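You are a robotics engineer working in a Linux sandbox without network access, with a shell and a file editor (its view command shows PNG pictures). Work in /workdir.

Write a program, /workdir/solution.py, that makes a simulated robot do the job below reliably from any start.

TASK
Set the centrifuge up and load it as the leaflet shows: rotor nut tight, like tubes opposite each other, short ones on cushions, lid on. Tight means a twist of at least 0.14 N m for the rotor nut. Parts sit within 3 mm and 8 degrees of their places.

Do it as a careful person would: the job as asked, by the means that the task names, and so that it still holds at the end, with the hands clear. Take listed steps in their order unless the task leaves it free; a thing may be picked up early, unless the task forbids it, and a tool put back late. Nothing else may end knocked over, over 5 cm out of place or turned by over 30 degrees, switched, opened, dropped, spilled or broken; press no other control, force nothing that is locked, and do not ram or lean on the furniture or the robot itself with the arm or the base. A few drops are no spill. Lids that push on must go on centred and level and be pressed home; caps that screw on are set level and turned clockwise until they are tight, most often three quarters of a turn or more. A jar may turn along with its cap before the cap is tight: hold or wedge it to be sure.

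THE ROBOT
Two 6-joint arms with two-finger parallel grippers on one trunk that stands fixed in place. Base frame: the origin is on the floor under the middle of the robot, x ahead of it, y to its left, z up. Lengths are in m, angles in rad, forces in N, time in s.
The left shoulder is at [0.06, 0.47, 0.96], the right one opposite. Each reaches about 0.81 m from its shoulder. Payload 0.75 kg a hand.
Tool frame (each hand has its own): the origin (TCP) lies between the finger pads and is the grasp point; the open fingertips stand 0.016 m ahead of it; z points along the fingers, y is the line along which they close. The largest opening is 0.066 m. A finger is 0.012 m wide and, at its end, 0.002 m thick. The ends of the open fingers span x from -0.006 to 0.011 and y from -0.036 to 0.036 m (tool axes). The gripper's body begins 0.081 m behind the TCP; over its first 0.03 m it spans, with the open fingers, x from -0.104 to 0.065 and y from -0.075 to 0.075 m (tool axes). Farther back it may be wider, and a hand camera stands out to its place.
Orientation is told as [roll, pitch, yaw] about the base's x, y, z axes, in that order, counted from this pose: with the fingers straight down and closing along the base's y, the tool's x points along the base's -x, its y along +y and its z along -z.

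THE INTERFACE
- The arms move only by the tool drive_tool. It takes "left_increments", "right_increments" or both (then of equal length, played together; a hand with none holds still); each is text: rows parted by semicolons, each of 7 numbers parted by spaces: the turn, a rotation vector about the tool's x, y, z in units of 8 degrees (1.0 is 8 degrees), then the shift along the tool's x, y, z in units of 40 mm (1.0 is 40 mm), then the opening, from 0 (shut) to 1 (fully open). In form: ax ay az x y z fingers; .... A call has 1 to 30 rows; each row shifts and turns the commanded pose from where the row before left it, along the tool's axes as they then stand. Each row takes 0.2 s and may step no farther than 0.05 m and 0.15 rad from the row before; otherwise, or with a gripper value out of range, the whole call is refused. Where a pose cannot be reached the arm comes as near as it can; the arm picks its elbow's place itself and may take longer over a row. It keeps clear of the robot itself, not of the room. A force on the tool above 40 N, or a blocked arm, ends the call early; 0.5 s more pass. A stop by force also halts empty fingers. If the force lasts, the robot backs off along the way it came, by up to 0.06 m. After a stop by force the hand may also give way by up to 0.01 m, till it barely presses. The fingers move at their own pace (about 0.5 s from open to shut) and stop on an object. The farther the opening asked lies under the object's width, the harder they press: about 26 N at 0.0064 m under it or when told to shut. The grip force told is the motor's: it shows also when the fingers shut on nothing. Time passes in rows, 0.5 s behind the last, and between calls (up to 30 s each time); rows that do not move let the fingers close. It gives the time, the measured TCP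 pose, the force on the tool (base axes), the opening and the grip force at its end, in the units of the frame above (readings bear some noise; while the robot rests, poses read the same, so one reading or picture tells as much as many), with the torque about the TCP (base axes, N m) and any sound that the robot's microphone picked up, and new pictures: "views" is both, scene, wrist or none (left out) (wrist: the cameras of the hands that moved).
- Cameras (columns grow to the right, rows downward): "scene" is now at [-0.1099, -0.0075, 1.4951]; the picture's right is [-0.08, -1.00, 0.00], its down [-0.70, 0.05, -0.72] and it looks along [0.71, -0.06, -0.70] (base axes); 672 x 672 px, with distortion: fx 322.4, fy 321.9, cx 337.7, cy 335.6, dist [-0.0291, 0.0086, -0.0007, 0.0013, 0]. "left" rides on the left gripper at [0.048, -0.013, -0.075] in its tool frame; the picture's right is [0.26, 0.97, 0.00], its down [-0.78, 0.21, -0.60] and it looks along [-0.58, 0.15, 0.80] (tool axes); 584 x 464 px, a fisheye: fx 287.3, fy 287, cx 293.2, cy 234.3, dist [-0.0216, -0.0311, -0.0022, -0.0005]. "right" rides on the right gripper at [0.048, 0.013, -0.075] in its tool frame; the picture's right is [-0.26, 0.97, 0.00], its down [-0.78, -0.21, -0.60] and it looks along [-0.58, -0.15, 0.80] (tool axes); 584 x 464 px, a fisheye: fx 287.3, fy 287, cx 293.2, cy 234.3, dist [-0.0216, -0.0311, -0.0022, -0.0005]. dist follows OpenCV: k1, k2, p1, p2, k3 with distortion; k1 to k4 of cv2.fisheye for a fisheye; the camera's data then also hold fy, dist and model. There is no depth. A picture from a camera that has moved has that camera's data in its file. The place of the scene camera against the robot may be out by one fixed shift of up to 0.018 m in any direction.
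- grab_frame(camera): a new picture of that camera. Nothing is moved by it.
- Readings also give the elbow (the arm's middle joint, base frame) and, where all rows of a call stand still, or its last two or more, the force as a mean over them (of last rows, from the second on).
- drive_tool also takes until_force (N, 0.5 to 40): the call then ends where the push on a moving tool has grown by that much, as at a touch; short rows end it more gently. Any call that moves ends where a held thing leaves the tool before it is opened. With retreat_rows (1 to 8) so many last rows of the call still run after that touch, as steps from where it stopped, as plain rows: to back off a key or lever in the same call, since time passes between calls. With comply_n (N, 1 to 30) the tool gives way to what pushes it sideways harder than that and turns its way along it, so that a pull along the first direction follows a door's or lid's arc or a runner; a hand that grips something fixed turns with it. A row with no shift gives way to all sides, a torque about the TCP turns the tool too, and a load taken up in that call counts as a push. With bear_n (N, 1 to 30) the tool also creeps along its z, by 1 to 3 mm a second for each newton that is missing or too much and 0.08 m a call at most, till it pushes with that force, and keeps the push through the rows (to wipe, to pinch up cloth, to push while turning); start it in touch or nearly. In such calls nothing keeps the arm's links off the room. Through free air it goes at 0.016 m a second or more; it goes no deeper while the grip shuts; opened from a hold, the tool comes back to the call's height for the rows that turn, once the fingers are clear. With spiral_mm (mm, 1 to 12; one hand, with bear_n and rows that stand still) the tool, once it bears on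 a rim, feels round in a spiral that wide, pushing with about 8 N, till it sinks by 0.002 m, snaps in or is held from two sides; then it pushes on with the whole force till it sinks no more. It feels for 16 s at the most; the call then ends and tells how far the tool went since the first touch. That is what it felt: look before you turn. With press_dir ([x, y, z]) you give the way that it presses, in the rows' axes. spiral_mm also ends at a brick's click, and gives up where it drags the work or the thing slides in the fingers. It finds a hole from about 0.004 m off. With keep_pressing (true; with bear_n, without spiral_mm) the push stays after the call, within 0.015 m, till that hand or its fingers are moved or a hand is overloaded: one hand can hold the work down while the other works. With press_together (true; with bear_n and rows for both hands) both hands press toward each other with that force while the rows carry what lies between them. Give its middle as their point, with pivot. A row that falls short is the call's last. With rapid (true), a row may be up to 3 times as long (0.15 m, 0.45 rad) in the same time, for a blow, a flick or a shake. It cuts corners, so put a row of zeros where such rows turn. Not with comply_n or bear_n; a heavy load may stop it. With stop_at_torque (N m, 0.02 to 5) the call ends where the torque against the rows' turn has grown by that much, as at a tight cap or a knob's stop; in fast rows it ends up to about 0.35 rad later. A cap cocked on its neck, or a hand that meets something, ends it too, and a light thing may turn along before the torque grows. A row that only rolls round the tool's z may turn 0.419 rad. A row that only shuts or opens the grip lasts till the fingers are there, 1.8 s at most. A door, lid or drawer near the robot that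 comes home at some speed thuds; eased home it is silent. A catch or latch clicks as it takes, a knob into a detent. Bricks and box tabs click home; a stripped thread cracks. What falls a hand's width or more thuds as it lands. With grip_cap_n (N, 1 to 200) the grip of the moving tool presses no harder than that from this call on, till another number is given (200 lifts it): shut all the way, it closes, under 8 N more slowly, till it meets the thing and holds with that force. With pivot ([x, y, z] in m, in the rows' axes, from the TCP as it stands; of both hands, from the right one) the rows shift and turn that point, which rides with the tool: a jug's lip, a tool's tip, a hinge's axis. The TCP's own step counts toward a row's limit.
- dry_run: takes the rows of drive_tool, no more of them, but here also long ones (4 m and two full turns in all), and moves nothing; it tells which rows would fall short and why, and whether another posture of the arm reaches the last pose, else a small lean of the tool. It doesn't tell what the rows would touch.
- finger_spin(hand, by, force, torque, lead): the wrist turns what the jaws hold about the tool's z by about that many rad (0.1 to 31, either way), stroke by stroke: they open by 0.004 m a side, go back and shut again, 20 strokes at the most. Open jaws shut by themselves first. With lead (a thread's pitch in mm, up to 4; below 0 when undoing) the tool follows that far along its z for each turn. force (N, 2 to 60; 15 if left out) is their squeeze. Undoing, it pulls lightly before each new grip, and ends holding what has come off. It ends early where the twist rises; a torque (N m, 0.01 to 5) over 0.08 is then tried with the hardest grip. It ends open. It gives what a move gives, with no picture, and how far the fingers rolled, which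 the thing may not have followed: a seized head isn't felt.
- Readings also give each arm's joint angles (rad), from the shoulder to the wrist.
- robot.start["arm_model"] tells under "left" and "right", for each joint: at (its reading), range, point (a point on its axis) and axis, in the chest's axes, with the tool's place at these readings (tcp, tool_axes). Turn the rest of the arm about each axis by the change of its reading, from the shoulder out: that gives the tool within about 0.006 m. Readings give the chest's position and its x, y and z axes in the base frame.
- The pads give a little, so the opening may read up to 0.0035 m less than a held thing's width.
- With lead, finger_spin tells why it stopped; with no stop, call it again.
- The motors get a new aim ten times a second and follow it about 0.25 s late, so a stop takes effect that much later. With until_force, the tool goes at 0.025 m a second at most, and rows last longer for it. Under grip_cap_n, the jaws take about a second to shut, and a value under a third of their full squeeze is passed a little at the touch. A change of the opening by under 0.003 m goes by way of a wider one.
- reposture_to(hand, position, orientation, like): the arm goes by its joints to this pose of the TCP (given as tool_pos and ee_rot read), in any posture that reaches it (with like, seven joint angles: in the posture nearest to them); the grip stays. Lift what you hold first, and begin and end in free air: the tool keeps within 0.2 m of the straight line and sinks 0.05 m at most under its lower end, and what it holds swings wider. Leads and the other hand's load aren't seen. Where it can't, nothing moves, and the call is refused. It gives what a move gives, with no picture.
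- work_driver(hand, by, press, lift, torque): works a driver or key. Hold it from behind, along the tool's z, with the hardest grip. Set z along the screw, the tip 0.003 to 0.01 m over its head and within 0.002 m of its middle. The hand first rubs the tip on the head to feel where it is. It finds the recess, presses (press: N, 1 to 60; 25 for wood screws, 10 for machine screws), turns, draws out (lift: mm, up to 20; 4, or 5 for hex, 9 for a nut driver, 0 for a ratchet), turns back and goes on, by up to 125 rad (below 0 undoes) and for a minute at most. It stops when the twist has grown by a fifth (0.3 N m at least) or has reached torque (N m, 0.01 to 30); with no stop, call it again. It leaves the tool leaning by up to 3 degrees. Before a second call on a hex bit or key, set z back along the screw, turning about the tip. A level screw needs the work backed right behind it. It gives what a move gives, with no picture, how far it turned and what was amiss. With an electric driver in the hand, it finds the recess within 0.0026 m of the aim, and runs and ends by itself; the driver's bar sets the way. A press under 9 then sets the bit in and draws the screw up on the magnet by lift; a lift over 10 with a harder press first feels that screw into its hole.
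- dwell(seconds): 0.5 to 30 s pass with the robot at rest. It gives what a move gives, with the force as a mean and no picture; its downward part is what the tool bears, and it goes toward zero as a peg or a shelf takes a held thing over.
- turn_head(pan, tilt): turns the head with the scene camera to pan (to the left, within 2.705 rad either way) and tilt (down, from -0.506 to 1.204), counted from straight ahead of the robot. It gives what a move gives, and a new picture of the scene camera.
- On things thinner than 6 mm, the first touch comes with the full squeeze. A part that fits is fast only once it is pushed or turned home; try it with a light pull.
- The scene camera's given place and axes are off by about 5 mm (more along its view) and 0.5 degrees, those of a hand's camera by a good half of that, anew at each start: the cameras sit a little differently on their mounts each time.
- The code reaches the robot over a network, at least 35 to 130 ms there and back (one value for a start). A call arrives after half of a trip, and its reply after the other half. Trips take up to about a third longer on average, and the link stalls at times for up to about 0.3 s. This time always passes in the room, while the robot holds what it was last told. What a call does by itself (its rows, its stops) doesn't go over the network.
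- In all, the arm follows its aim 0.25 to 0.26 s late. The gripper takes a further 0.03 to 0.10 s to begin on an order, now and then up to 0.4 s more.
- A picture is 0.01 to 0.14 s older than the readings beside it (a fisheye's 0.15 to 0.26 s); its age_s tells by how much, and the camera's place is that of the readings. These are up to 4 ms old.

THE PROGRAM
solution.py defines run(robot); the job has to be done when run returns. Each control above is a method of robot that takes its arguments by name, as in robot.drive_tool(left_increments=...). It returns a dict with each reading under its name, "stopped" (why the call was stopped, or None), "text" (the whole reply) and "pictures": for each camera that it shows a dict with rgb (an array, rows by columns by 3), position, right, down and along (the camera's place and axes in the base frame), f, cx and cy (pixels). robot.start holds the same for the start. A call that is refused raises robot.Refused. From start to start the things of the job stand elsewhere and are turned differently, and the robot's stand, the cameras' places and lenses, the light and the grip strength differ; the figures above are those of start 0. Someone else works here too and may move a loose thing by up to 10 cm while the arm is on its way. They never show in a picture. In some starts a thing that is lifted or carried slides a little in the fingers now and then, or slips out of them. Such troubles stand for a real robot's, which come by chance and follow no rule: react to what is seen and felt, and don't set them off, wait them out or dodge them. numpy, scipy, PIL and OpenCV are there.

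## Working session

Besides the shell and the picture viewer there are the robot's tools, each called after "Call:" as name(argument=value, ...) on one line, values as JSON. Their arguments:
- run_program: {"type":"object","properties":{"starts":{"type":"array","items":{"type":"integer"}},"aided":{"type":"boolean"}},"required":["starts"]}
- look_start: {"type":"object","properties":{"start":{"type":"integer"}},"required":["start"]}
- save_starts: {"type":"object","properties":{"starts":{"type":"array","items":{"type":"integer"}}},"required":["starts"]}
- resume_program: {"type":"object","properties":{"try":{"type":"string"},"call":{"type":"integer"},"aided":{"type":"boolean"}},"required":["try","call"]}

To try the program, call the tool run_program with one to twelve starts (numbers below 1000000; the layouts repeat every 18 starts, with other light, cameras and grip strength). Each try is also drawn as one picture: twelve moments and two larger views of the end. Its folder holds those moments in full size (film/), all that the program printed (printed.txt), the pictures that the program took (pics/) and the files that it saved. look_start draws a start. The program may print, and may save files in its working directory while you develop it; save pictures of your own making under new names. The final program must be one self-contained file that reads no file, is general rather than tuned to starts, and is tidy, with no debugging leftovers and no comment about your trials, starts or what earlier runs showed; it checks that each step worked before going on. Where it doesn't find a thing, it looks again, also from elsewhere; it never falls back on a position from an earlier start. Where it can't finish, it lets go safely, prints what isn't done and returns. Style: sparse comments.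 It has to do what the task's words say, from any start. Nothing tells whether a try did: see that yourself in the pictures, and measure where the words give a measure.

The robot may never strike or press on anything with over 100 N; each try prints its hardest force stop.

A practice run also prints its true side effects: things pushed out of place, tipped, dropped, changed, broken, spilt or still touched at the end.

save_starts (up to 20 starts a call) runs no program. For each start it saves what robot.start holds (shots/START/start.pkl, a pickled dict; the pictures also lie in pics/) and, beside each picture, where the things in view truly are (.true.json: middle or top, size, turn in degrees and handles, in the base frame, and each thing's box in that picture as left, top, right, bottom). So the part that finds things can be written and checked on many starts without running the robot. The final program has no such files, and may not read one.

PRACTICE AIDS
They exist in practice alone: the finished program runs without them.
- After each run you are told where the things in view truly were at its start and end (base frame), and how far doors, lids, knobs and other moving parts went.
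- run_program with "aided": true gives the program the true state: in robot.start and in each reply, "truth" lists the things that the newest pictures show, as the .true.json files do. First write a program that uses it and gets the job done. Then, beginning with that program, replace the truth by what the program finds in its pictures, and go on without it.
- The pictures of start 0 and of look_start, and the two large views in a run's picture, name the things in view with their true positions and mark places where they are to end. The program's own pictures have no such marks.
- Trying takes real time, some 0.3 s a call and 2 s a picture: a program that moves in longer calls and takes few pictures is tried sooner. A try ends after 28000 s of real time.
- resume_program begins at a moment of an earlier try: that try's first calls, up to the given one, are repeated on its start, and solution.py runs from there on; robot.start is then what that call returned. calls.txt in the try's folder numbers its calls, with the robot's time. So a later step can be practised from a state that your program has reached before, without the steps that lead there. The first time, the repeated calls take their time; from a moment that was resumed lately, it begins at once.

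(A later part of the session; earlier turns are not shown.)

```bash
cd /workdir && cat src/p6_plan.py
```

```text
# ---------------------------------------------------------------- choosing grips, ways and viewpoints

TILTS, TURNS = steps(130 * DEG, 5 * DEG), np.arange(24) * 15 * DEG
EASY, HOPELESS = 5, 45
GAPE, CARRY_HEIGHT = 0.010, TABLE + 0.14
TIPPING = np.arange(15) * 10 * DEG


class Seat:
    """A part's place on a host. Heights count up its axis: the rims that it passes on its way in, where it is let go,
    and how far in it must have got by then. Seated, it is out of sight up to sunk."""

    def __init__(self, kind, host, local, rims, release, enough, sunk=0.0, gape=0.008):
        self.kind, self.host, self.local, self.part = kind, host, local, None
        self.rims, self.release, self.enough, self.sunk, self.gape = rims, release, enough, sunk, gape

    def pose(self, height=0.0):
        return self.host.T @ self.local @ move(0, 0, height)

    def offset(self, part):
        return pos(inv(self.pose()) @ part.T)

    def catches(self, part):
        """Whether a part that falls from where it is may land in the seat. A cushion could not be seen there."""
        x, y, height = self.offset(part)
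        return np.hypot(x, y) < 0.02 and height < self.rims[0] + (0.004 if self.kind is CUSHION else 0.1)

    def showing(self, height):
        def outline(eye):
            E = self.kind.outline(eye)
            E[:, 6:] *= self.kind is not CUSHION
            return E[E[:, 2] + height > self.sunk - MM] if self.sunk else E
        return outline


class Stopover(Seat):
    """A place to stand a part on for a while."""

    def __init__(self, kind, point):
        super().__init__(kind, Part(None, move(point)), np.eye(4), (0.0,), -0.007, 0.006, gape=0.022)

    def catches(self, part):
        return False


class Bed(Stopover):
    """A place to lay a fallen part down on, turned so that it can be taken by its top."""


def first(option):
    return option[0]


def raised(T, floor):
    """Tool poses, lifted a little where the fingertips would touch a surface."""
    tips = carry(T, finger_hulls(0.02)[0][:4])[..., 2].min(-1)
    return move(0, 0, np.clip(floor + 2 * MM - tips, 0, 4 * MM)) @ T


def grips(kind):
    """The tool in a part's frame, for all tilts about the line of the pads and all turns round the part."""
    return raised(move(0, 0, kind.grip_height) @ rz(TURNS) @ ry(np.pi - TILTS[:, None]) @ move(-PAD), 0)


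def awkward(kind):
    """A cost for each tilt of the grip: the hand's camera should see a slim part a little from the side."""
    tilts = TILTS[:, None] / DEG - 22 * kind.lies
    return np.minimum((tilts / 45) ** 2, 2.9) + (tilts < -6 - 6 * kind.lies)


def strain(q, care=1.0):
    """The cost of a posture. With more care it shuns the stretched arm, which steers badly."""
    nearness, spare_reach = np.minimum(q - LOW, HIGH - q), 2 * FORE * (1 - np.cos((q[..., 2] - CRANK) / 2))
    cost = (3 * np.exp(-np.maximum(nearness, 0) / 0.08).sum(-1) + care * np.exp(-spare_reach / 0.009)
            + 0.1 * abs(q[..., 3]) + 0.05 * abs(q[..., 5]))
    return np.where(nearness.min(-1) > 0, cost, np.inf)


def standoff(T):
    """The pose from which the camera sees a grip's place from clear above everything."""
    back = T @ move(0, 0, -0.1 / np.maximum(-axis(T)[..., 2], 0.6))
    return move(0, 0, np.maximum(0.02, CARRY_HEIGHT + 0.02 - back[..., 2, 3])) @ back


class Planner:
    def __init__(self, bench):
        self.bench, self.failed, self.barred = bench, [], lambda points: np.zeros(len(points), bool)

    def crowding(self, arm, poses, opening, without):
        """Grows from 0 to 10 as the hand's margin to its surroundings is used up."""
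        P = hand_points(arm.side, opening)
        margin = 3 * MM + 0.08 * np.minimum(0.0165 - P[:, 2], 0.12)
        W = carry(poses, P)
        gap = np.minimum(self.bench.gap(W, without, 0.013), W[..., 2] - TABLE + 2 * MM)
        return 10 * np.maximum(1 - gap / margin, 0).max(-1) ** 2

    def cost(self, arm, stages, opening, without=(), extra=0.0, care=1.0):
        cost = np.max([strain(arm.joints(T), care) for T in stages], 0) + extra
        for T in stages:
            hopeful = cost < HOPELESS
            if hopeful.any():
                cost[hopeful] += self.crowding(arm, T[hopeful], opening, without)
        return cost

    def grasps(self, part):
        T = part.T @ grips(part.kind)
        return raised(T, self.bench.floor(part.middle())) if part.lying() else T

    def pick_costs(self, arm, part, without=()):
        T = self.grasps(part)
        extra = (0.3 * strain(arm.joints(move(0, 0, 0.06) @ T)) + np.where(axis(T)[..., 2] < -0.2, 0, np.inf)
                 + 30 * np.maximum(abs(T[..., 2, 1]) - abs(axis(part.T)[2]) * 0.2, 0) ** 2)
        for view in (move(0, 0, 0.028) @ T, standoff(T)):
            extra += 5 * self.bench.shaded(part.middle(), pos(view @ arm.mount))
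        extra += 1000 * np.maximum(0.012 - self.bench.off_wall(carry(standoff(T), np.vstack(hand_hulls(arm.side, 0)[-5:]))).min(-1), 0)
        for failed in self.failed:
            extra += 3 * np.exp(-(norm(pos(T @ arm.mount) - pos(failed @ arm.mount)) / 0.04) ** 2)
        if part.kind is ROTOR:
            extra[:, abs(wrap(TURNS + 90 * DEG, 60 * DEG)) > DEG] = np.inf
        return self.cost(arm, [T], part.kind.opening, [part, *without], extra)

    def hold_costs(self, arm, seat, holds, without):
        stages = [seat.pose(height) @ holds for height in (max(seat.release, 0), seat.rims[0] + 0.02)]
        upturned = np.where(axis(stages[0])[..., 2] < -0.2, 0, np.inf)
        return self.cost(arm, stages, 2 * seat.kind.grip_radius + seat.gape, without, upturned, 10)

    def put_costs(self, arm, seat, without):
        """What each grip will cost at a seat, where the part may be turned about its axis."""
        if isinstance(seat, Bed):
            return awkward(seat.kind) * 0.1
        period = 4 if seat.kind is ROTOR else 1
        cost = self.hold_costs(arm, seat, grips(seat.kind), without).reshape(len(TILTS), -1, period).min(1)
        return np.tile(cost, len(TURNS) // period) + awkward(seat.kind)

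    def grip(self, arm, part, seat, inertia=0.05):
        """The cost and the tool pose of the best grip that takes a part to a seat."""
        T = self.grasps(part)
        cost = self.pick_costs(arm, part) + self.put_costs(arm, seat, [part])
        best = np.unravel_index(np.argmin(cost + inertia * abs(arm.joints(T) - arm.q).sum(-1)), cost.shape)
        return cost[best], T[best]

    def spin(self, arm, seat):
        """The cost and the turn about its axis with which the held part is best put in its seat."""
        spins = rz(TURNS[::4] if seat.kind is ROTOR else TURNS)
        cost = self.hold_costs(arm, seat, spins @ inv(arm.hold), [arm.held])
        best = np.argmin(cost + 0.05 * abs(arm.joints(seat.pose() @ spins @ inv(arm.hold)) - arm.q).sum(-1))
        return cost[best], spins[best]

    def stopovers(self, part, deck=True):
        """Free places on the table, on the trays and on the corners of the centrifuge."""
        bench, M = self.bench, self.bench.machine.T
        front = max(tray[0, 3] for tray in bench.trays) - TRAY_HALF[0]
        width = 0.52 if part.kind.radius < 0.02 else 0.6
        P = pos(grid(0, 0, 0, front + np.arange(0.01, 0.37, 0.02), M[1, 3] + steps(width, 0.02), 0))
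        P = P[(abs(P[:, 1] - M[1, 3]) > np.where(P[:, 0] > M[0, 3], 0.25, 0.17)) & (norm(P - part.middle() * [1, 1, 0]) > 0.13)]
        P = P[~self.barred(P)]
        P[:, 2] = bench.floor(P)
        points = []
        for side in (P[:, 1] > M[1, 3], P[:, 1] < M[1, 3]):
            room = (bench.gap(P + 0.008 * UP, [part], part.kind.radius + 0.06) - 0.03 * norm(P - [0.42, M[1, 3], TABLE])) * side
            for _ in range(6):
                if room.max() > part.kind.radius:
                    points.append(P[room.argmax()])
                    room[norm(P - points[-1]) < 0.08] = 0
        if deck and part.kind.radius < 0.02:
            corners = carry(M, [[x, y, DECK] for x in (-0.094, 0.094) for y in (-0.094, 0.094)])
            points += list(corners[bench.gap(corners + 0.022 * UP, [part]) > 0.02])
        return [Stopover(part.kind, point) for point in points]

    def relay(self, arms, part, onward=None, deck=True):
        """The cost, arm, part and place of the best move to somewhere from which a part is handier."""
        picks, options = {arm: self.pick_costs(arm, part) for arm in arms}, [(np.inf, None, part, None)]
        for place in self.stopovers(part, deck):
            there = Part(part.kind, place.pose())
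            for arm in (a for a in arms if picks[a].min() < min(options, key=first)[0]):
                now = (picks[arm] + self.put_costs(arm, place, [part])).min()
                if now < min(options, key=first)[0]:
                    later = min((self.pick_costs(a, there, [part]) + (onward[a] if onward else awkward(part.kind))).min() for a in arms)
                    options.append((max(now, later) + 0.2 * min(now, later), arm, part, place))
        return min(options, key=first)

    def clearing(self, arms, part):
        """The best move of a neighbour that is in the way of taking a part."""
        near = [p for p in self.bench.parts if not p.seated and p is not part and norm(p.middle() - part.middle()) < 0.16]
        tables = {arm: self.pick_costs(arm, part, near) + awkward(part.kind) + 0.02 * np.minimum(self.pick_costs(arm, part), 99) for arm in arms}
        arm = min(arms, key=lambda a: tables[a].min())
        T = self.grasps(part).reshape(-1, 4, 4)[tables[arm].argmin()]
        hand = carry(T, hand_points(arm.side, part.kind.opening))
        _, blocker = min([(p.kind.gap(carry(inv(p.T), hand)).min(), p) for p in near] + [(0.01, None)], key=first)
        if blocker is None:
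            return np.inf, None, part, None
        cost, *rest = self.relay(arms, blocker, deck=False)
        return max(cost, tables[arm].min()), *rest

    def turning(self, arms, part):
        """The best move that takes a fallen part from above and lays it down handier."""
        cost, arm = min(((self.pick_costs(arm, part).min(), arm) for arm in arms), key=first)
        points = [pos(place.pose()) for place in self.stopovers(part, False)]
        if not points:
            return np.inf, None, part, None
        room = self.bench.gap(np.array(points) + 0.008 * UP, [part], 0.07)
        return cost, arm, part, Bed(part.kind, points[np.argmin(0.1 * norm(points - SHOULDER[arm.side]) - room)])

    def face(self, arms, cushion):
        """Either end of a fallen cushion may count as its top."""
        ends = [cushion.T, cushion.T @ move(0, 0, CUSHION.length) @ rx(np.pi)]
        costs = [min((self.pick_costs(arm, Part(CUSHION, T), [cushion]) + awkward(CUSHION))[abs(TILTS) < 1.1].min() for arm in arms) for T in ends]
        cushion.T = ends[np.argmin(costs)]

    def tables(self, arms, seats):
        """The loose parts for some seats, the cost by part, seat and arm, and the cost of each grip at the seats."""
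        parts = [p for p in self.bench.parts if not p.seated and any(p.kind is seat.kind for seat in seats)]
        for cushion in (p for p in parts if p.kind is CUSHION and p.lying()):
            self.face(arms, cushion)
        picks = {(arm, part): self.pick_costs(arm, part) for arm in arms for part in parts}
        puts = {(arm, seat): self.put_costs(arm, seat, parts) for arm in arms for seat in seats}
        return parts, np.array([[[(picks[arm, part] + puts[arm, seat]).min() if part.kind is seat.kind else np.inf
                                  for arm in arms] for seat in seats] for part in parts]), puts

    def easiest_pair(self, arms, seats):
        """Which two opposite seats are filled most easily."""
        _, costs, puts = self.tables(arms, seats)
        relayed = np.array([min(puts[arm, seat].min() for arm in arms) for seat in seats]) + 3
        costs = np.minimum(costs.min(2), relayed) ** 2
        note('pairs', costs ** 0.5)  #D
        return int(np.argmin(np.minimum(costs[0, :3] + costs[-1, 3:], costs[-1, :3] + costs[0, 3:])))

    def next_moves(self, arms, seats):
        """The cost, arm, part and place of the easiest move that fills one of some seats, and of detours to it."""
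        parts, costs, puts = self.tables(arms, seats)
        match = [[part.kind is not seat.kind for seat in seats] for part in parts]
        pairs = zip(*linear_sum_assignment(np.minimum(costs.min(2), 15) + 100 * np.array(match)))
        i, j = min(((i, j) for i, j in pairs if not match[i][j]), key=lambda pair: costs[pair].min())
        if parts[i].tray is not None:
            return [(np.inf, None, parts[i], seats[j])]
        options = [(costs[i, j].min(), arms[costs[i, j].argmin()], parts[i], seats[j])]
        if options[0][0] > EASY:
            cost, *rest = self.relay(arms, parts[i], {arm: puts[arm, seats[j]] for arm in arms})
            options.append((cost + 3, *rest))
        if min(options, key=first)[0] > EASY + 3:
            cost, *rest = self.clearing(arms, parts[i])
            options.append((cost + 5, *rest))
            if parts[i].lying():
                cost, *rest = self.turning(arms, parts[i])
                options.append((cost + 9, *rest))
        note('options', parts[i].kind.name, pos(parts[i].T).round(3), [(round(o[0], 1), o[1] and o[1].side[0], o[2].kind.name, o[3] and pos(o[3].pose()).round(3).tolist()) for o in options])  #D
        return options

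    def choose(self, options):
        cost, arm, part, place = min(options, key=first)
        if cost > HOPELESS:
            self.bench.forget(options[0][2])
            raise Trouble('no hand can get at the %s' % options[0][2].kind.name)
        return arm, part, place

    def access(self, arms, part, shift):
        """What it costs to take a part, with the centrifuge shifted and nothing else in the way."""
        bench, worse = copy.copy(self.bench), Part(part.kind, move(2 * MM, 0, -MM) @ part.T)
        bench.machine, bench.parts = Part(None, move(shift) @ bench.machine.T), []
        return max(EASY - 1, min((Planner(bench).pick_costs(arm, worse) + awkward(part.kind)).min() for arm in arms))

    def shut_in(self, arms, part, shift):
        """Whether the centrifuge, after a shift, has a part behind it that is hard to take."""
        x, y, _ = part.middle() - pos(self.bench.machine.T) - shift
        return x > 0.05 and abs(y) < 0.25 and not self.bench.aboard(part) and self.access(arms, part, shift) > EASY + 1

    def room_needed(self, arms):
        """The shift of the centrifuge that lets a hand get at the parts behind it."""
        bench, M, stay = self.bench, self.bench.machine.T, np.zeros(3)
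        parts = [p for p in bench.parts if self.shut_in(arms, p, stay)]
        others = np.array([p.middle() for p in bench.parts if not bench.aboard(p)])
        rims = np.vstack([carry(tray, tray_outline(UP)[:, :3]) for tray in bench.trays])
        most = max(0, carry(M, BODY_CORNERS[:4])[:, 0].mean() + OVERHANG - TABLE_EDGE)
        options = [(sum(self.access(arms, p, stay) for p in parts), stay)]
        for aside, forth in itertools.product((0, -0.028, 0.028), np.unique(np.minimum([0.02, 0.038, 0.055, 0.07, 0.085, 0.1], most))):
            shift = np.array([-forth, aside, 0])
            effort = 50 * norm(shift) + bool(aside) + (forth > most - 5 * MM) + 6 * len(bench.all(ROTOR, True))
            to_parts, to_trays = (machine_gap(carry(inv(move(shift) @ M), P)).min() for P in (others, rims))
            if effort + (EASY - 1) * len(parts) < min(options, key=first)[0] and to_parts > 0.02 and (to_trays > 0.01 or not aside):
                options.append((effort + sum(self.access(arms, p, shift) for p in parts), shift))
        note('room', [p.kind.name[:4] for p in parts], round(most / MM), ' '.join('%.0f,%.0f:%.1f' % (*s[:2] / MM, c) for c, s in options), '->', min(options, key=first)[1] / MM)  #D
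        return min(options, key=first)[1]

    def with_tray(self, i, tray):
        """A planner for the table with one tray elsewhere or gone, and without the loose parts."""
        bench = copy.copy(self.bench)
        bench.parts = [p for p in bench.parts if p.seated]
        bench.trays = bench.trays[:i] + [tray] * (tray is not None) + bench.trays[i + 1:]
        return Planner(bench)

    def dragging(self, arm, i, goal):
        """The best grip, in a tray's frame, by which to drag it to a pose."""
        holds = (HOLDERS[:, None, None] @ grips(HOLDER)[abs(TILTS) < 0.7]).reshape(-1, 4, 4)
        cost = sum(self.with_tray(i, T).cost(arm, [T @ holds], HOLDER.opening) for T in (self.bench.trays[i], goal))
        T = self.bench.trays[i] @ holds
        return holds[np.argmin(cost + strain(arm.joints(standoff(T))) + 3 * axis(T)[:, 2] + 5 * abs(holds[:, 1, 3]))]

    def tipping(self, arm, i, tray, outward):
        """The cost and the grip, in a tray's frame, with which it is best tipped over."""
        holds = (HOLDERS[0 if outward > 0 else -1] @ grips(HOLDER)).reshape(-1, 4, 4)
        stages = tipped(tray, outward, TIPPING)[:, None] @ holds
        jumps = np.where(abs(np.diff(arm.joints(stages), axis=0)).max((0, 2)) < 0.7, 0, np.inf)
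        cost = self.with_tray(i, tray).cost(arm, stages[:1], HOLDER.opening, extra=jumps + strain(arm.joints(standoff(stages[0]))))
        cost = self.with_tray(i, None).cost(arm, stages[1:], 2 * HOLDER.grip_radius, extra=cost)
        return cost.min(), holds[cost.argmin()]

    def apart(self, arm, q, other, other_q):
        """The gap between two arms for each of the first one's postures, against all of the other's."""
        def cloud(a, joints):
            hand = carry(a.pose(joints), hand_points(a.side, a.opening)[::7])
            return np.concatenate([hand, a.forearm(joints)], 1), np.repeat([0.01, 0.045], [hand.shape[1], 7])

        (P, r), (Q, s) = cloud(arm, np.atleast_2d(q)), cloud(other, np.atleast_2d(other_q))
        return np.array([(cdist(points, Q.reshape(-1, 3)) - r[:, None] - np.tile(s, len(Q))).min() for points in P])

    def headroom(self, arm, q):
        P = hand_points(arm.side, max(arm.opening, arm.grip * STROKE))[::2]
        if arm.held:
            P = np.vstack([P, carry(arm.hold, np.vstack(arm.held.kind.hulls))])
        W = carry(arm.pose(q), P)
        return np.minimum(self.bench.gap(W, [arm.held]), W[..., 2] - TABLE - 0.09).min(-1)

    def way(self, arm, goal):
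        """Joint angles from here to a goal, arching as high as needed to clear everything."""
        s = np.linspace(0, 1, int(abs(goal - arm.q).max() / 0.06) + 4)[:, None]
        options = []
        for rise in (0, 0.08, 0.16, 0.28, 0.45):
            path = arm.q + s * (goal - arm.q) - rise * np.sqrt(4 * s * (1 - s)) * np.eye(6)[1]
            room = self.headroom(arm, path)
            options.append((room[1:-1].min(), path[1:]))
            if options[-1][0] >= min(0.025, room[0] - MM, room[-1] - MM):
                break
        return max(options, key=first)[1]

    def viewpoints(self, arm, target, distance):
        """Postures that show a point from clear above the table, and how steeply each looks down."""
        toward = target - SHOULDER[arm.side]
        turn, tilt, roll = np.array(list(itertools.product(steps(0.6, 0.3), np.arange(-0.45, 1.3, 0.15), steps(2.6, 0.65)))).T
        R = aim(np.arctan2(toward[1], toward[0]) + turn, tilt) @ rz(roll)
        C = R @ arm.mount @ rx(0.12)
        q = arm.joints(move(target - pos(C) - distance * axis(C)) @ R)
        good = (slack(q) > 0.05) & (axis(C)[:, 2] < -0.5)
        P = carry(arm.pose(q[good]), hand_points(arm.side, STROKE)[::5])
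        good[good] = ((P[..., 2].min(1) > CARRY_HEIGHT) & (self.bench.gap(P).min(1) > 0.029)
                      & (abs(P[..., 1]).max(1) < max(0.58, abs(target[1]) + 0.08)))
        return q[good], -axis(C)[good, 2]
```

```bash
cd /workdir && cat src/p8_job.py
```

```text
# ---------------------------------------------------------------- picking and placing

def gripped(kind, hold):
    """A part's pose in the hand once the pads have squared it between them."""
    point, direction = carry(hold, [0, 0, kind.grip_height]) * [1, 0, 1], unit(axis(hold) * [1, 0, 1])
    T = twist([*np.cross(axis(hold), direction), 0, 0, 0]) @ hold
    return move(point - carry(T, [0, 0, kind.grip_height])) @ T


class Handler(Station):
    def miss(self, part, grip, why):
        self.bench.forget(part)
        self.planner.failed.append(grip)
        raise Trouble(why % part.kind.name)

    def approach(self, arm, part, seat):
        """Brings the open hand over a part, and looks at it from there."""
        bench, kind = self.bench, part.kind
        arm.fix, self.watcher = np.eye(4), None if self.watcher is arm else self.watcher
        T = self.planner.grip(arm, part, seat)[1]
        for inertia in (0.15, 0.6, 3):
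            self.planner.failed.append(T)
            self.travel(arm, arm.joints(standoff(T)), kind.opening)
            self.planner.failed.pop()
            view, before = arm.look(), part.T
            self.notice(view, part)
            view = bench.unhidden(view, part)
            matched = bench.refine([view], part, 8 * MM)
            show('far', view, part.outline, part.T)  #D
            note('far', kind.name, arm.side, '%.2f' % matched, '%.2f' % likeness(view, kind, part.T)[0], len(view.outline(kind.outline, part.T)), six(part.T), ((pos(part.T) - pos(before)) / MM).round(1))  #D
            if matched < 0.35:
                part.T = before
                self.miss(part, T, 'the %s is not where it was')
            cost, T = self.planner.grip(arm, part, seat, inertia)
            note('  grip', round(cost, 1), six(inv(T) @ part.T), arm.joints(T).round(2))  #D
            if cost > HOPELESS:
                break
            if norm(untwist(inv(T) @ arm.pose())[:3]) < 0.6:
                return view, T
        raise Trouble('no grip was found on the %s' % kind.name)

    def pick(self, arm, part, seat):
        bench, kind = self.bench, part.kind
        far, T = self.approach(arm, part, seat)
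        arm.glide(move(0, 0, 0.065) @ T, move(0, 0, 0.028) @ T)
        near, before = bench.unhidden(arm.look(), part), part.T
        bench.refine([far, near], part, 0)
        part.T, matched = fit([near], part.outline, part.T, spread(0.5 * (kind not in TUBES), [3, 3, 0.5]), move(part.middle()), (3, 2, 2))
        show('near', near, part.outline, part.T)  #D
        note('  near %.2f' % matched, len(near.outline(kind.outline, part.T)), ((pos(part.T) - pos(before)) / MM).round(1), six(part.T))  #D
        if matched < 0.3:
            self.miss(part, T, 'the %s is not where it was')
        T = move(carry(part.T, [0, 0, kind.grip_height]) - carry(before, [0, 0, kind.grip_height])) @ T
        arm.settle(T, spread(1.5, [0.7, 1, 1]))
        arm.jaws(0)
        note('  shut %.1f' % (arm.opening / MM), six(inv(arm.pose() @ move(PAD)) @ T @ move(PAD)))  #D
        if not -6.5 * MM < arm.opening - 2 * kind.grip_radius < 4 * MM:
            self.miss(part, T, 'the fingers missed the %s')
        arm.held, arm.hold, arm.source = part, gripped(kind, inv(arm.pose()) @ part.T), pos(part.T)
        self.lift(arm, 0.03 * UP if part.lying() else (0.06 if bench.aboard(part) else 0.03) * axis(part.T))

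    def find_held(self, arm, views, seat):
        """The pose of the held part in pictures, also where it has slid or swung in the fingers."""
        part = arm.held
        shape, about, sigma = seat.showing(seat.offset(part)[2]), arm.pose() @ move(PAD), spread([1.5, 4, 1.5], [2, 1, 2])
        if part.kind.lies:
            T, lean = part.T, steps(0.05, 0.0125)
            for twists in (grid(0, steps(0.3, 0.025), 0, steps(7 * MM, MM), 0, steps(9 * MM, 1.5 * MM)),
                           grid(lean, 0, lean, 0, steps(MM, 0.5 * MM), 0),
                           grid(0, steps(0.15, 0.0125), 0, steps(3 * MM, 0.5 * MM), 0, steps(4 * MM, MM))):
                T = search(views, shape, T, twists, about, 1.2 * sigma)
            T, matched = fit(views, shape, T, 1.2 * sigma, about, (3, 2, 2, 2), part.T)
        else:
            T = search(views, shape, part.T, grid(0, 0, steps(0.3, 0.03), 0, 0, 0)) if part.kind is ROTOR else part.T
            T, matched = fit(views, shape, T, sigma, about, (8, 6, 4, 3, 2, 2))
            if matched < 0.75:
                slid = search(views, shape, T, grid(0, steps(0.35, 0.05), 0, steps(0.008, 0.002), 0, steps(0.01, 0.002)), about)
                slid, better = fit(views, shape, slid, sigma, about)
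                note('  slid %.2f %.2f' % (matched, better), six(inv(about) @ slid @ inv(T) @ about))  #D
                T = slid if better > matched + 0.08 else T
        for v in views: show('held', v, shape, T)  #D
        note('  held %.2f' % matched, [len(v.outline(shape, T)) for v in views], six(inv(about) @ T @ inv(part.T) @ about), 'to seat', six(inv(seat.pose()) @ T))  #D
        return T

    def measure(self, arm, seat, earlier=None):
        """Finds the held part against its seat. An earlier picture shows the same hold before another background."""
        part, own = arm.held, arm.look()
        views = [own] if isinstance(seat, Stopover) else self.sight(arm, own)
        if not views:
            return False
        arm.correct(np.eye(4))
        if earlier:
            earlier.T = own.T
        if earlier or not part.kind.lies:
            part.T = self.find_held(arm, (views if own in views else [own]) + ([earlier] if earlier else []), seat)
            arm.hold = inv(arm.pose()) @ part.T
        if own not in views:
            shape = seat.showing(seat.offset(part)[2])
            T, matched = fit(views, shape, part.T, spread(0.5, [3, 3, 2]), move(part.middle()), (8, 6, 4, 3, 2, 2))
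            for v in views: show('held', v, shape, T)  #D
            note('  watched %.2f' % matched, [len(v.outline(shape, T)) for v in views], six(inv(part.T) @ T), 'to seat', six(inv(seat.pose()) @ T))  #D
            arm.correct(T @ inv(part.T))
        if seat.host.kind is SLEEVE:
            clear, host = [view.without(part.hulls()) for view in views], seat.host
            T, matched = fit(clear, collar_outline, host.T, spread(0, [0.7, 0.7, 0.3]), spans=(4, 3, 2, 2))
            note('  host %.2f' % matched, six(inv(host.T) @ T))  #D
            show('host', clear[0], collar_outline, T)  #D
            host.T = T if matched > 0.55 else host.T
        return True

    def coax(self, arm, seat, spin):
        """Lifts, shifts and twists a part that has caught on a rim. Returns whether it came free."""
        caught = seat.offset(arm.held)[2]
        entered = caught < seat.sunk - 2.8 * MM and seat.sunk
        for k in range(6 if entered else 3):
            aside = (1.0 if entered else 1.5) * (1 + 0.1 * k) * MM * np.array([np.cos(2.4 * k), np.sin(2.4 * k)])
            hand = spin @ rz((-1) ** k * 0.17) @ inv(arm.hold)
            arm.nudge(seat.pose() @ move(*aside, caught + (2.5 if entered else 4) * MM) @ hand, 0)
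            note('    up', (seat.offset(arm.held) / MM).round(1), (aside / MM).round(1))  #D
            stopped = arm.nudge(seat.pose() @ move(*aside, caught - (5 if entered else 3.5) * MM) @ hand, 0)
            note('   coax', seat.kind.name[:3], k, 'V1', '%.1f' % ((caught - seat.rims[-1]) / MM), (seat.offset(arm.held) / MM - [0, 0, caught / MM]).round(1), (aside / MM).round(1), arm.force)  #D
            if stopped or seat.offset(arm.held)[2] < caught - 2.2 * MM:
                return not stopped
        return False

    def lower(self, arm, seat, spin):
        """Feeds the held part down its seat's axis in even steps. Returns whether it went all the way."""
        owed, free, patience, unloaded = 0.0, arm.bias, 2, arm.force[2]
        for _ in range(50):
            *off, height = seat.offset(arm.held)
            note('   lower', six(inv(seat.pose() @ spin) @ arm.held.T)[:2], (seat.offset(arm.held) / MM).round(1), arm.force, round(owed / MM))  #D
            free = arm.bias if owed < MM else free
            at_rim = height > seat.enough and any(-8 * MM < height - rim < 1.5 * MM for rim in seat.rims)
            landing = isinstance(seat, Stopover) and height < 3 * MM
            unloaded = unloaded if landing else arm.force[2]
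            if height < seat.release + MM or landing and (owed > 1.5 * MM or arm.force[2] > unloaded + 4):
                break
            if owed > (3.2 if at_rim else 6) * MM:
                arm.bias, owed, patience = free, 0.0, patience - 1
                if at_rim and patience >= 0 and self.coax(arm, seat, spin):
                    continue
                break
            to_rim = min((height - rim for rim in seat.rims if height > rim), default=None)
            if to_rim is None:
                step, off = 10 * MM if height < seat.rims[-1] - 6 * MM else 5 * MM, 0.5 * np.array(off)
            else:
                step, off = 5 * MM if to_rim < 4.5 * MM else (to_rim - 2.5 * MM) / np.ceil((to_rim - 2.5 * MM) / 0.007), (0, 0)
            step = min(3.5 * MM if landing else step, height - seat.release + MM)
            if arm.nudge(seat.pose() @ move(*off, height - step) @ spin @ inv(arm.hold)):
                break
            owed = max(0, owed + 0.7 * step - height + seat.offset(arm.held)[2])
        arm.bias = free
        return seat.offset(arm.held)[2] < seat.release + MM

    def poise(self, arm, seat):
        """Holds the part over its seat, measured. Returns its turn about the seat's axis."""
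        for _ in range(3):
            cost, spin = self.planner.spin(arm, seat)
            if cost > HOPELESS:
                break
            ready, home = (seat.pose(height) @ spin @ inv(arm.hold) for height in (seat.rims[0] + 0.022, seat.release))
            above = move(0, 0, max(0.02, CARRY_HEIGHT - carry(ready @ arm.hold, np.vstack(seat.kind.hulls))[:, 2].min())) @ ready
            note('place', seat.kind.name, round(cost, 1), arm.joints(ready).round(2))  #D
            if not isinstance(seat, Stopover):
                self.watch(arm.twin, arm.joints(np.array([above, ready, home])))
            self.travel(arm, arm.joints(above))
            earlier = arm.look() if seat.kind.lies else None
            arm.glide(ready)
            found = self.measure(arm, seat, earlier)
            if found and axis(arm.held.T) @ axis(seat.pose()) > np.cos(10 * DEG):
                return spin
            self.lift(arm)
            if not found:
                self.relocate(arm.twin, self.bench.machine.T)
        raise Trouble('the %s could not be held over its place' % seat.kind.name)

    def insert(self, arm, seat):
        for attempt in range(5):  #R for _ in range(5):
            spin = self.poise(arm, seat)
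            if not (self.lower(arm, seat, spin) and seat.kind.lies or isinstance(seat, Stopover)):
                arm.slacken()
                self.measure(arm, seat)
            x, y, height = seat.offset(arm.held)
            if height < seat.enough and (np.hypot(x, y) < 4.5 * MM or isinstance(seat, Stopover)):
                return spin
            note('blocked', attempt)  #D
            self.lift(arm, max(seat.rims[0] + 0.012 - height, 0.008) * axis(seat.pose()))
        raise Trouble('the %s would not go in' % seat.kind.name)

    def turn_back(self, arm, seat, spin):
        """Steers the rotor by a part that is in it, if it has turned away."""
        bench, height = self.bench, seat.offset(arm.held)[2]
        if seat.sunk and seat.kind is not CUSHION and abs(bench.rotor_turn() - ROTOR_TURN) > 3 * DEG:
            note('turn back %.1f' % (bench.rotor_turn() / DEG))  #D
            for _ in range(2):
                bench.turn_rotor(np.clip(ROTOR_TURN - bench.rotor_turn(), -3 * DEG, 3 * DEG))
                arm.nudge(seat.pose(height) @ spin @ inv(arm.hold))

    def place(self, arm, seat):
        part, fell = arm.held, False
        try:
            self.turn_back(arm, seat, self.insert(arm, seat))
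        except Trouble as trouble:
            fell = arm.dropped() and seat.catches(part)
            if not fell:
                raise
            print(trouble)
            note('TROUBLE (over its seat)', trouble, seat.offset(part) / MM)  #D
        arm.slacken()
        part.T, arm.held = seat.pose(), None
        arm.jaws(2 * seat.kind.grip_radius + seat.gape)
        self.lift(arm, 0.02 * axis(seat.pose()))
        if not isinstance(seat, Stopover):
            self.inspect(arm, seat, part, fell)
            part.seated, seat.part = True, part

    def inspect(self, arm, seat, part, fell=False):
        """Makes sure that a part has stayed in its seat, or has fallen into it."""
        views, shape, kind = self.sight(arm), seat.showing(0), seat.kind
        part.T = seat.pose()
        if not views and (kind is CUSHION or not fell):
            return
        if kind is CUSHION:
            collar = views[0].project(carry(seat.host.T, hoop(0.0098, SLEEVE.length, 36, ANY)[:, :3]))
            note('  collar %.2f' % views[0].at(views[0].mask(None), collar).mean())  #D
            show('after', views[0], collar_outline, seat.host.T)  #D
            if views[0].at(views[0].mask(None), collar).mean() > 0.2:
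                part.T = seat.pose(seat.enough)
                raise Trouble('the cushion has not gone down its sleeve')
            return
        turns, heights = steps(0.52 * (fell and kind is ROTOR), 0.04), np.arange(-0.004, seat.enough + (0.03 if fell else 0.01), 0.002)
        T = search(views, shape, part.T, grid(0, 0, turns, 0, 0, heights))
        T, matched = fit(views, shape, T, spread(1, 1), move(part.middle()))
        x, y, z = carry(inv(part.T) @ T, [0, 0, kind.length]) - [0, 0, kind.length]
        for v in views: show('after', v, shape, T)  #D
        note('  after %.2f' % matched, [len(v.outline(shape, T)) for v in views], six(inv(seat.pose()) @ T), np.array([x, y, z]) / MM)  #D
        if matched < (0.45 if fell else 0.3):
            self.bench.forget(part)
            raise Trouble('the %s is not in its place' % kind.name)
        part.T = move(carry(T, [0, 0, kind.length]) - carry(part.T, [0, 0, kind.length])) @ part.T
        if np.hypot(x, y) > 4.5 * MM or z > (2.2 if kind is LID else 4) * MM or abs(heading(inv(part.T) @ T)) > 10 * DEG:
            part.T = T
            raise Trouble('the %s does not sit right' % kind.name)

    def lay_down(self, arm, point):
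        """Lets the held part go just over a free place, however it hangs in the fingers."""
        part, (turn, tilt) = arm.held, np.array(list(itertools.product(TURNS, steps(0.6, 0.3)))).T
        R = aim(turn, tilt)
        low = carry(R, np.vstack([carry(arm.hold, np.vstack(part.kind.hulls)), hand_points(arm.side, STROKE)]))[..., 2].min(1)
        middle = carry(R @ arm.hold, [[0, 0, part.kind.length / 2]])[:, 0]
        T = move(point - middle * [1, 1, 0] + (2 * MM - low)[:, None] * UP) @ R
        handy = axis(R @ arm.hold) @ unit((SHOULDER[arm.side] - point) * [1, 1, 0])
        T = T[self.planner.cost(arm, [T], arm.opening + GAPE, [part], 100 * (middle[:, 2] - low) - 2 * handy).argmin()]
        self.travel(arm, arm.joints(move(0, 0, 0.14) @ T))
        arm.glide(move(0, 0, 0.015) @ T)
        arm.settle(T, spread(3, 1.5), 0.006)
        arm.held = None
        self.bench.forget(part)
        arm.jaws(arm.opening + 2 * GAPE)
        self.lift(arm)

    def recover(self):
        """Gets the hands up and empty after something has gone wrong."""
        for arm in self.arms:
            if arm.dropped():
                self.bench.forget(arm.held)
                arm.held = None
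            if not arm.held and arm.pose()[2, 3] < CARRY_HEIGHT:
                arm.jaws(arm.opening + GAPE)
                self.lift(arm)
        for arm in (a for a in self.arms if a.held):
            self.lift(arm)
            arm.correct(inv(arm.fix))
            places = self.planner.stopovers(arm.held, False) or [Stopover(arm.held.kind, arm.source)]
            place = min(places, key=lambda place: min(self.planner.spin(arm, place)[0], HOPELESS) + norm(pos(place.pose()) - SHOULDER[arm.side]))
            try:
                self.place(arm, place)
            except Trouble:
                if not arm.held or arm.dropped():
                    raise
                self.lay_down(arm, pos(place.pose()))

    def bring(self, arm, part, seat):
        self.pick(arm, part, seat)
        if isinstance(seat, Bed):
            self.lay_down(arm, pos(seat.pose()))
        else:
            self.place(arm, seat)
        snapshot(self)  #D

    def persist(self, step, done, tries):
        """Repeats a step till a goal is reached, setting things right after each mishap."""
        mishap = None
        for _ in range(tries):
            try:
                self.recover()
                mishap = None
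                if done():
                    return
                step()
            except (Trouble, self.robot.Refused, ValueError) as trouble:
                print(trouble)
                note('TROUBLE', trouble if isinstance(trouble, Trouble) else __import__('traceback').format_exc())  #D
                mishap = trouble
        if mishap or not done():
            raise mishap or Trouble('too many tries')

    def clear_away(self, in_the_way, deck=False):
        """Moves the parts that meet a test to handier places, and first what hinders that."""
        def left():
            for kind in kinds:
                self.hunt(kind)
            return [part for part in self.bench.parts if not part.seated and in_the_way(part)]

        def step():
            options = [self.planner.relay(self.arms, part, deck=deck) for part in left()]
            if min(options, key=first)[0] > EASY + 3:
                options += [(cost + 3, *rest) for cost, *rest in (self.planner.clearing(self.arms, part) for part in left())]
            note('options', 'clear', [(round(o[0], 1), o[1] and o[1].side[0], o[2].kind.name, o[3] and pos(o[3].pose()).round(3).tolist()) for o in options])  #D
            self.bring(*self.planner.choose(options))

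        kinds = [part.kind for part in self.bench.parts if not part.seated and in_the_way(part)]
        self.persist(step, lambda: not left(), 3 * len(kinds) + 4)
```

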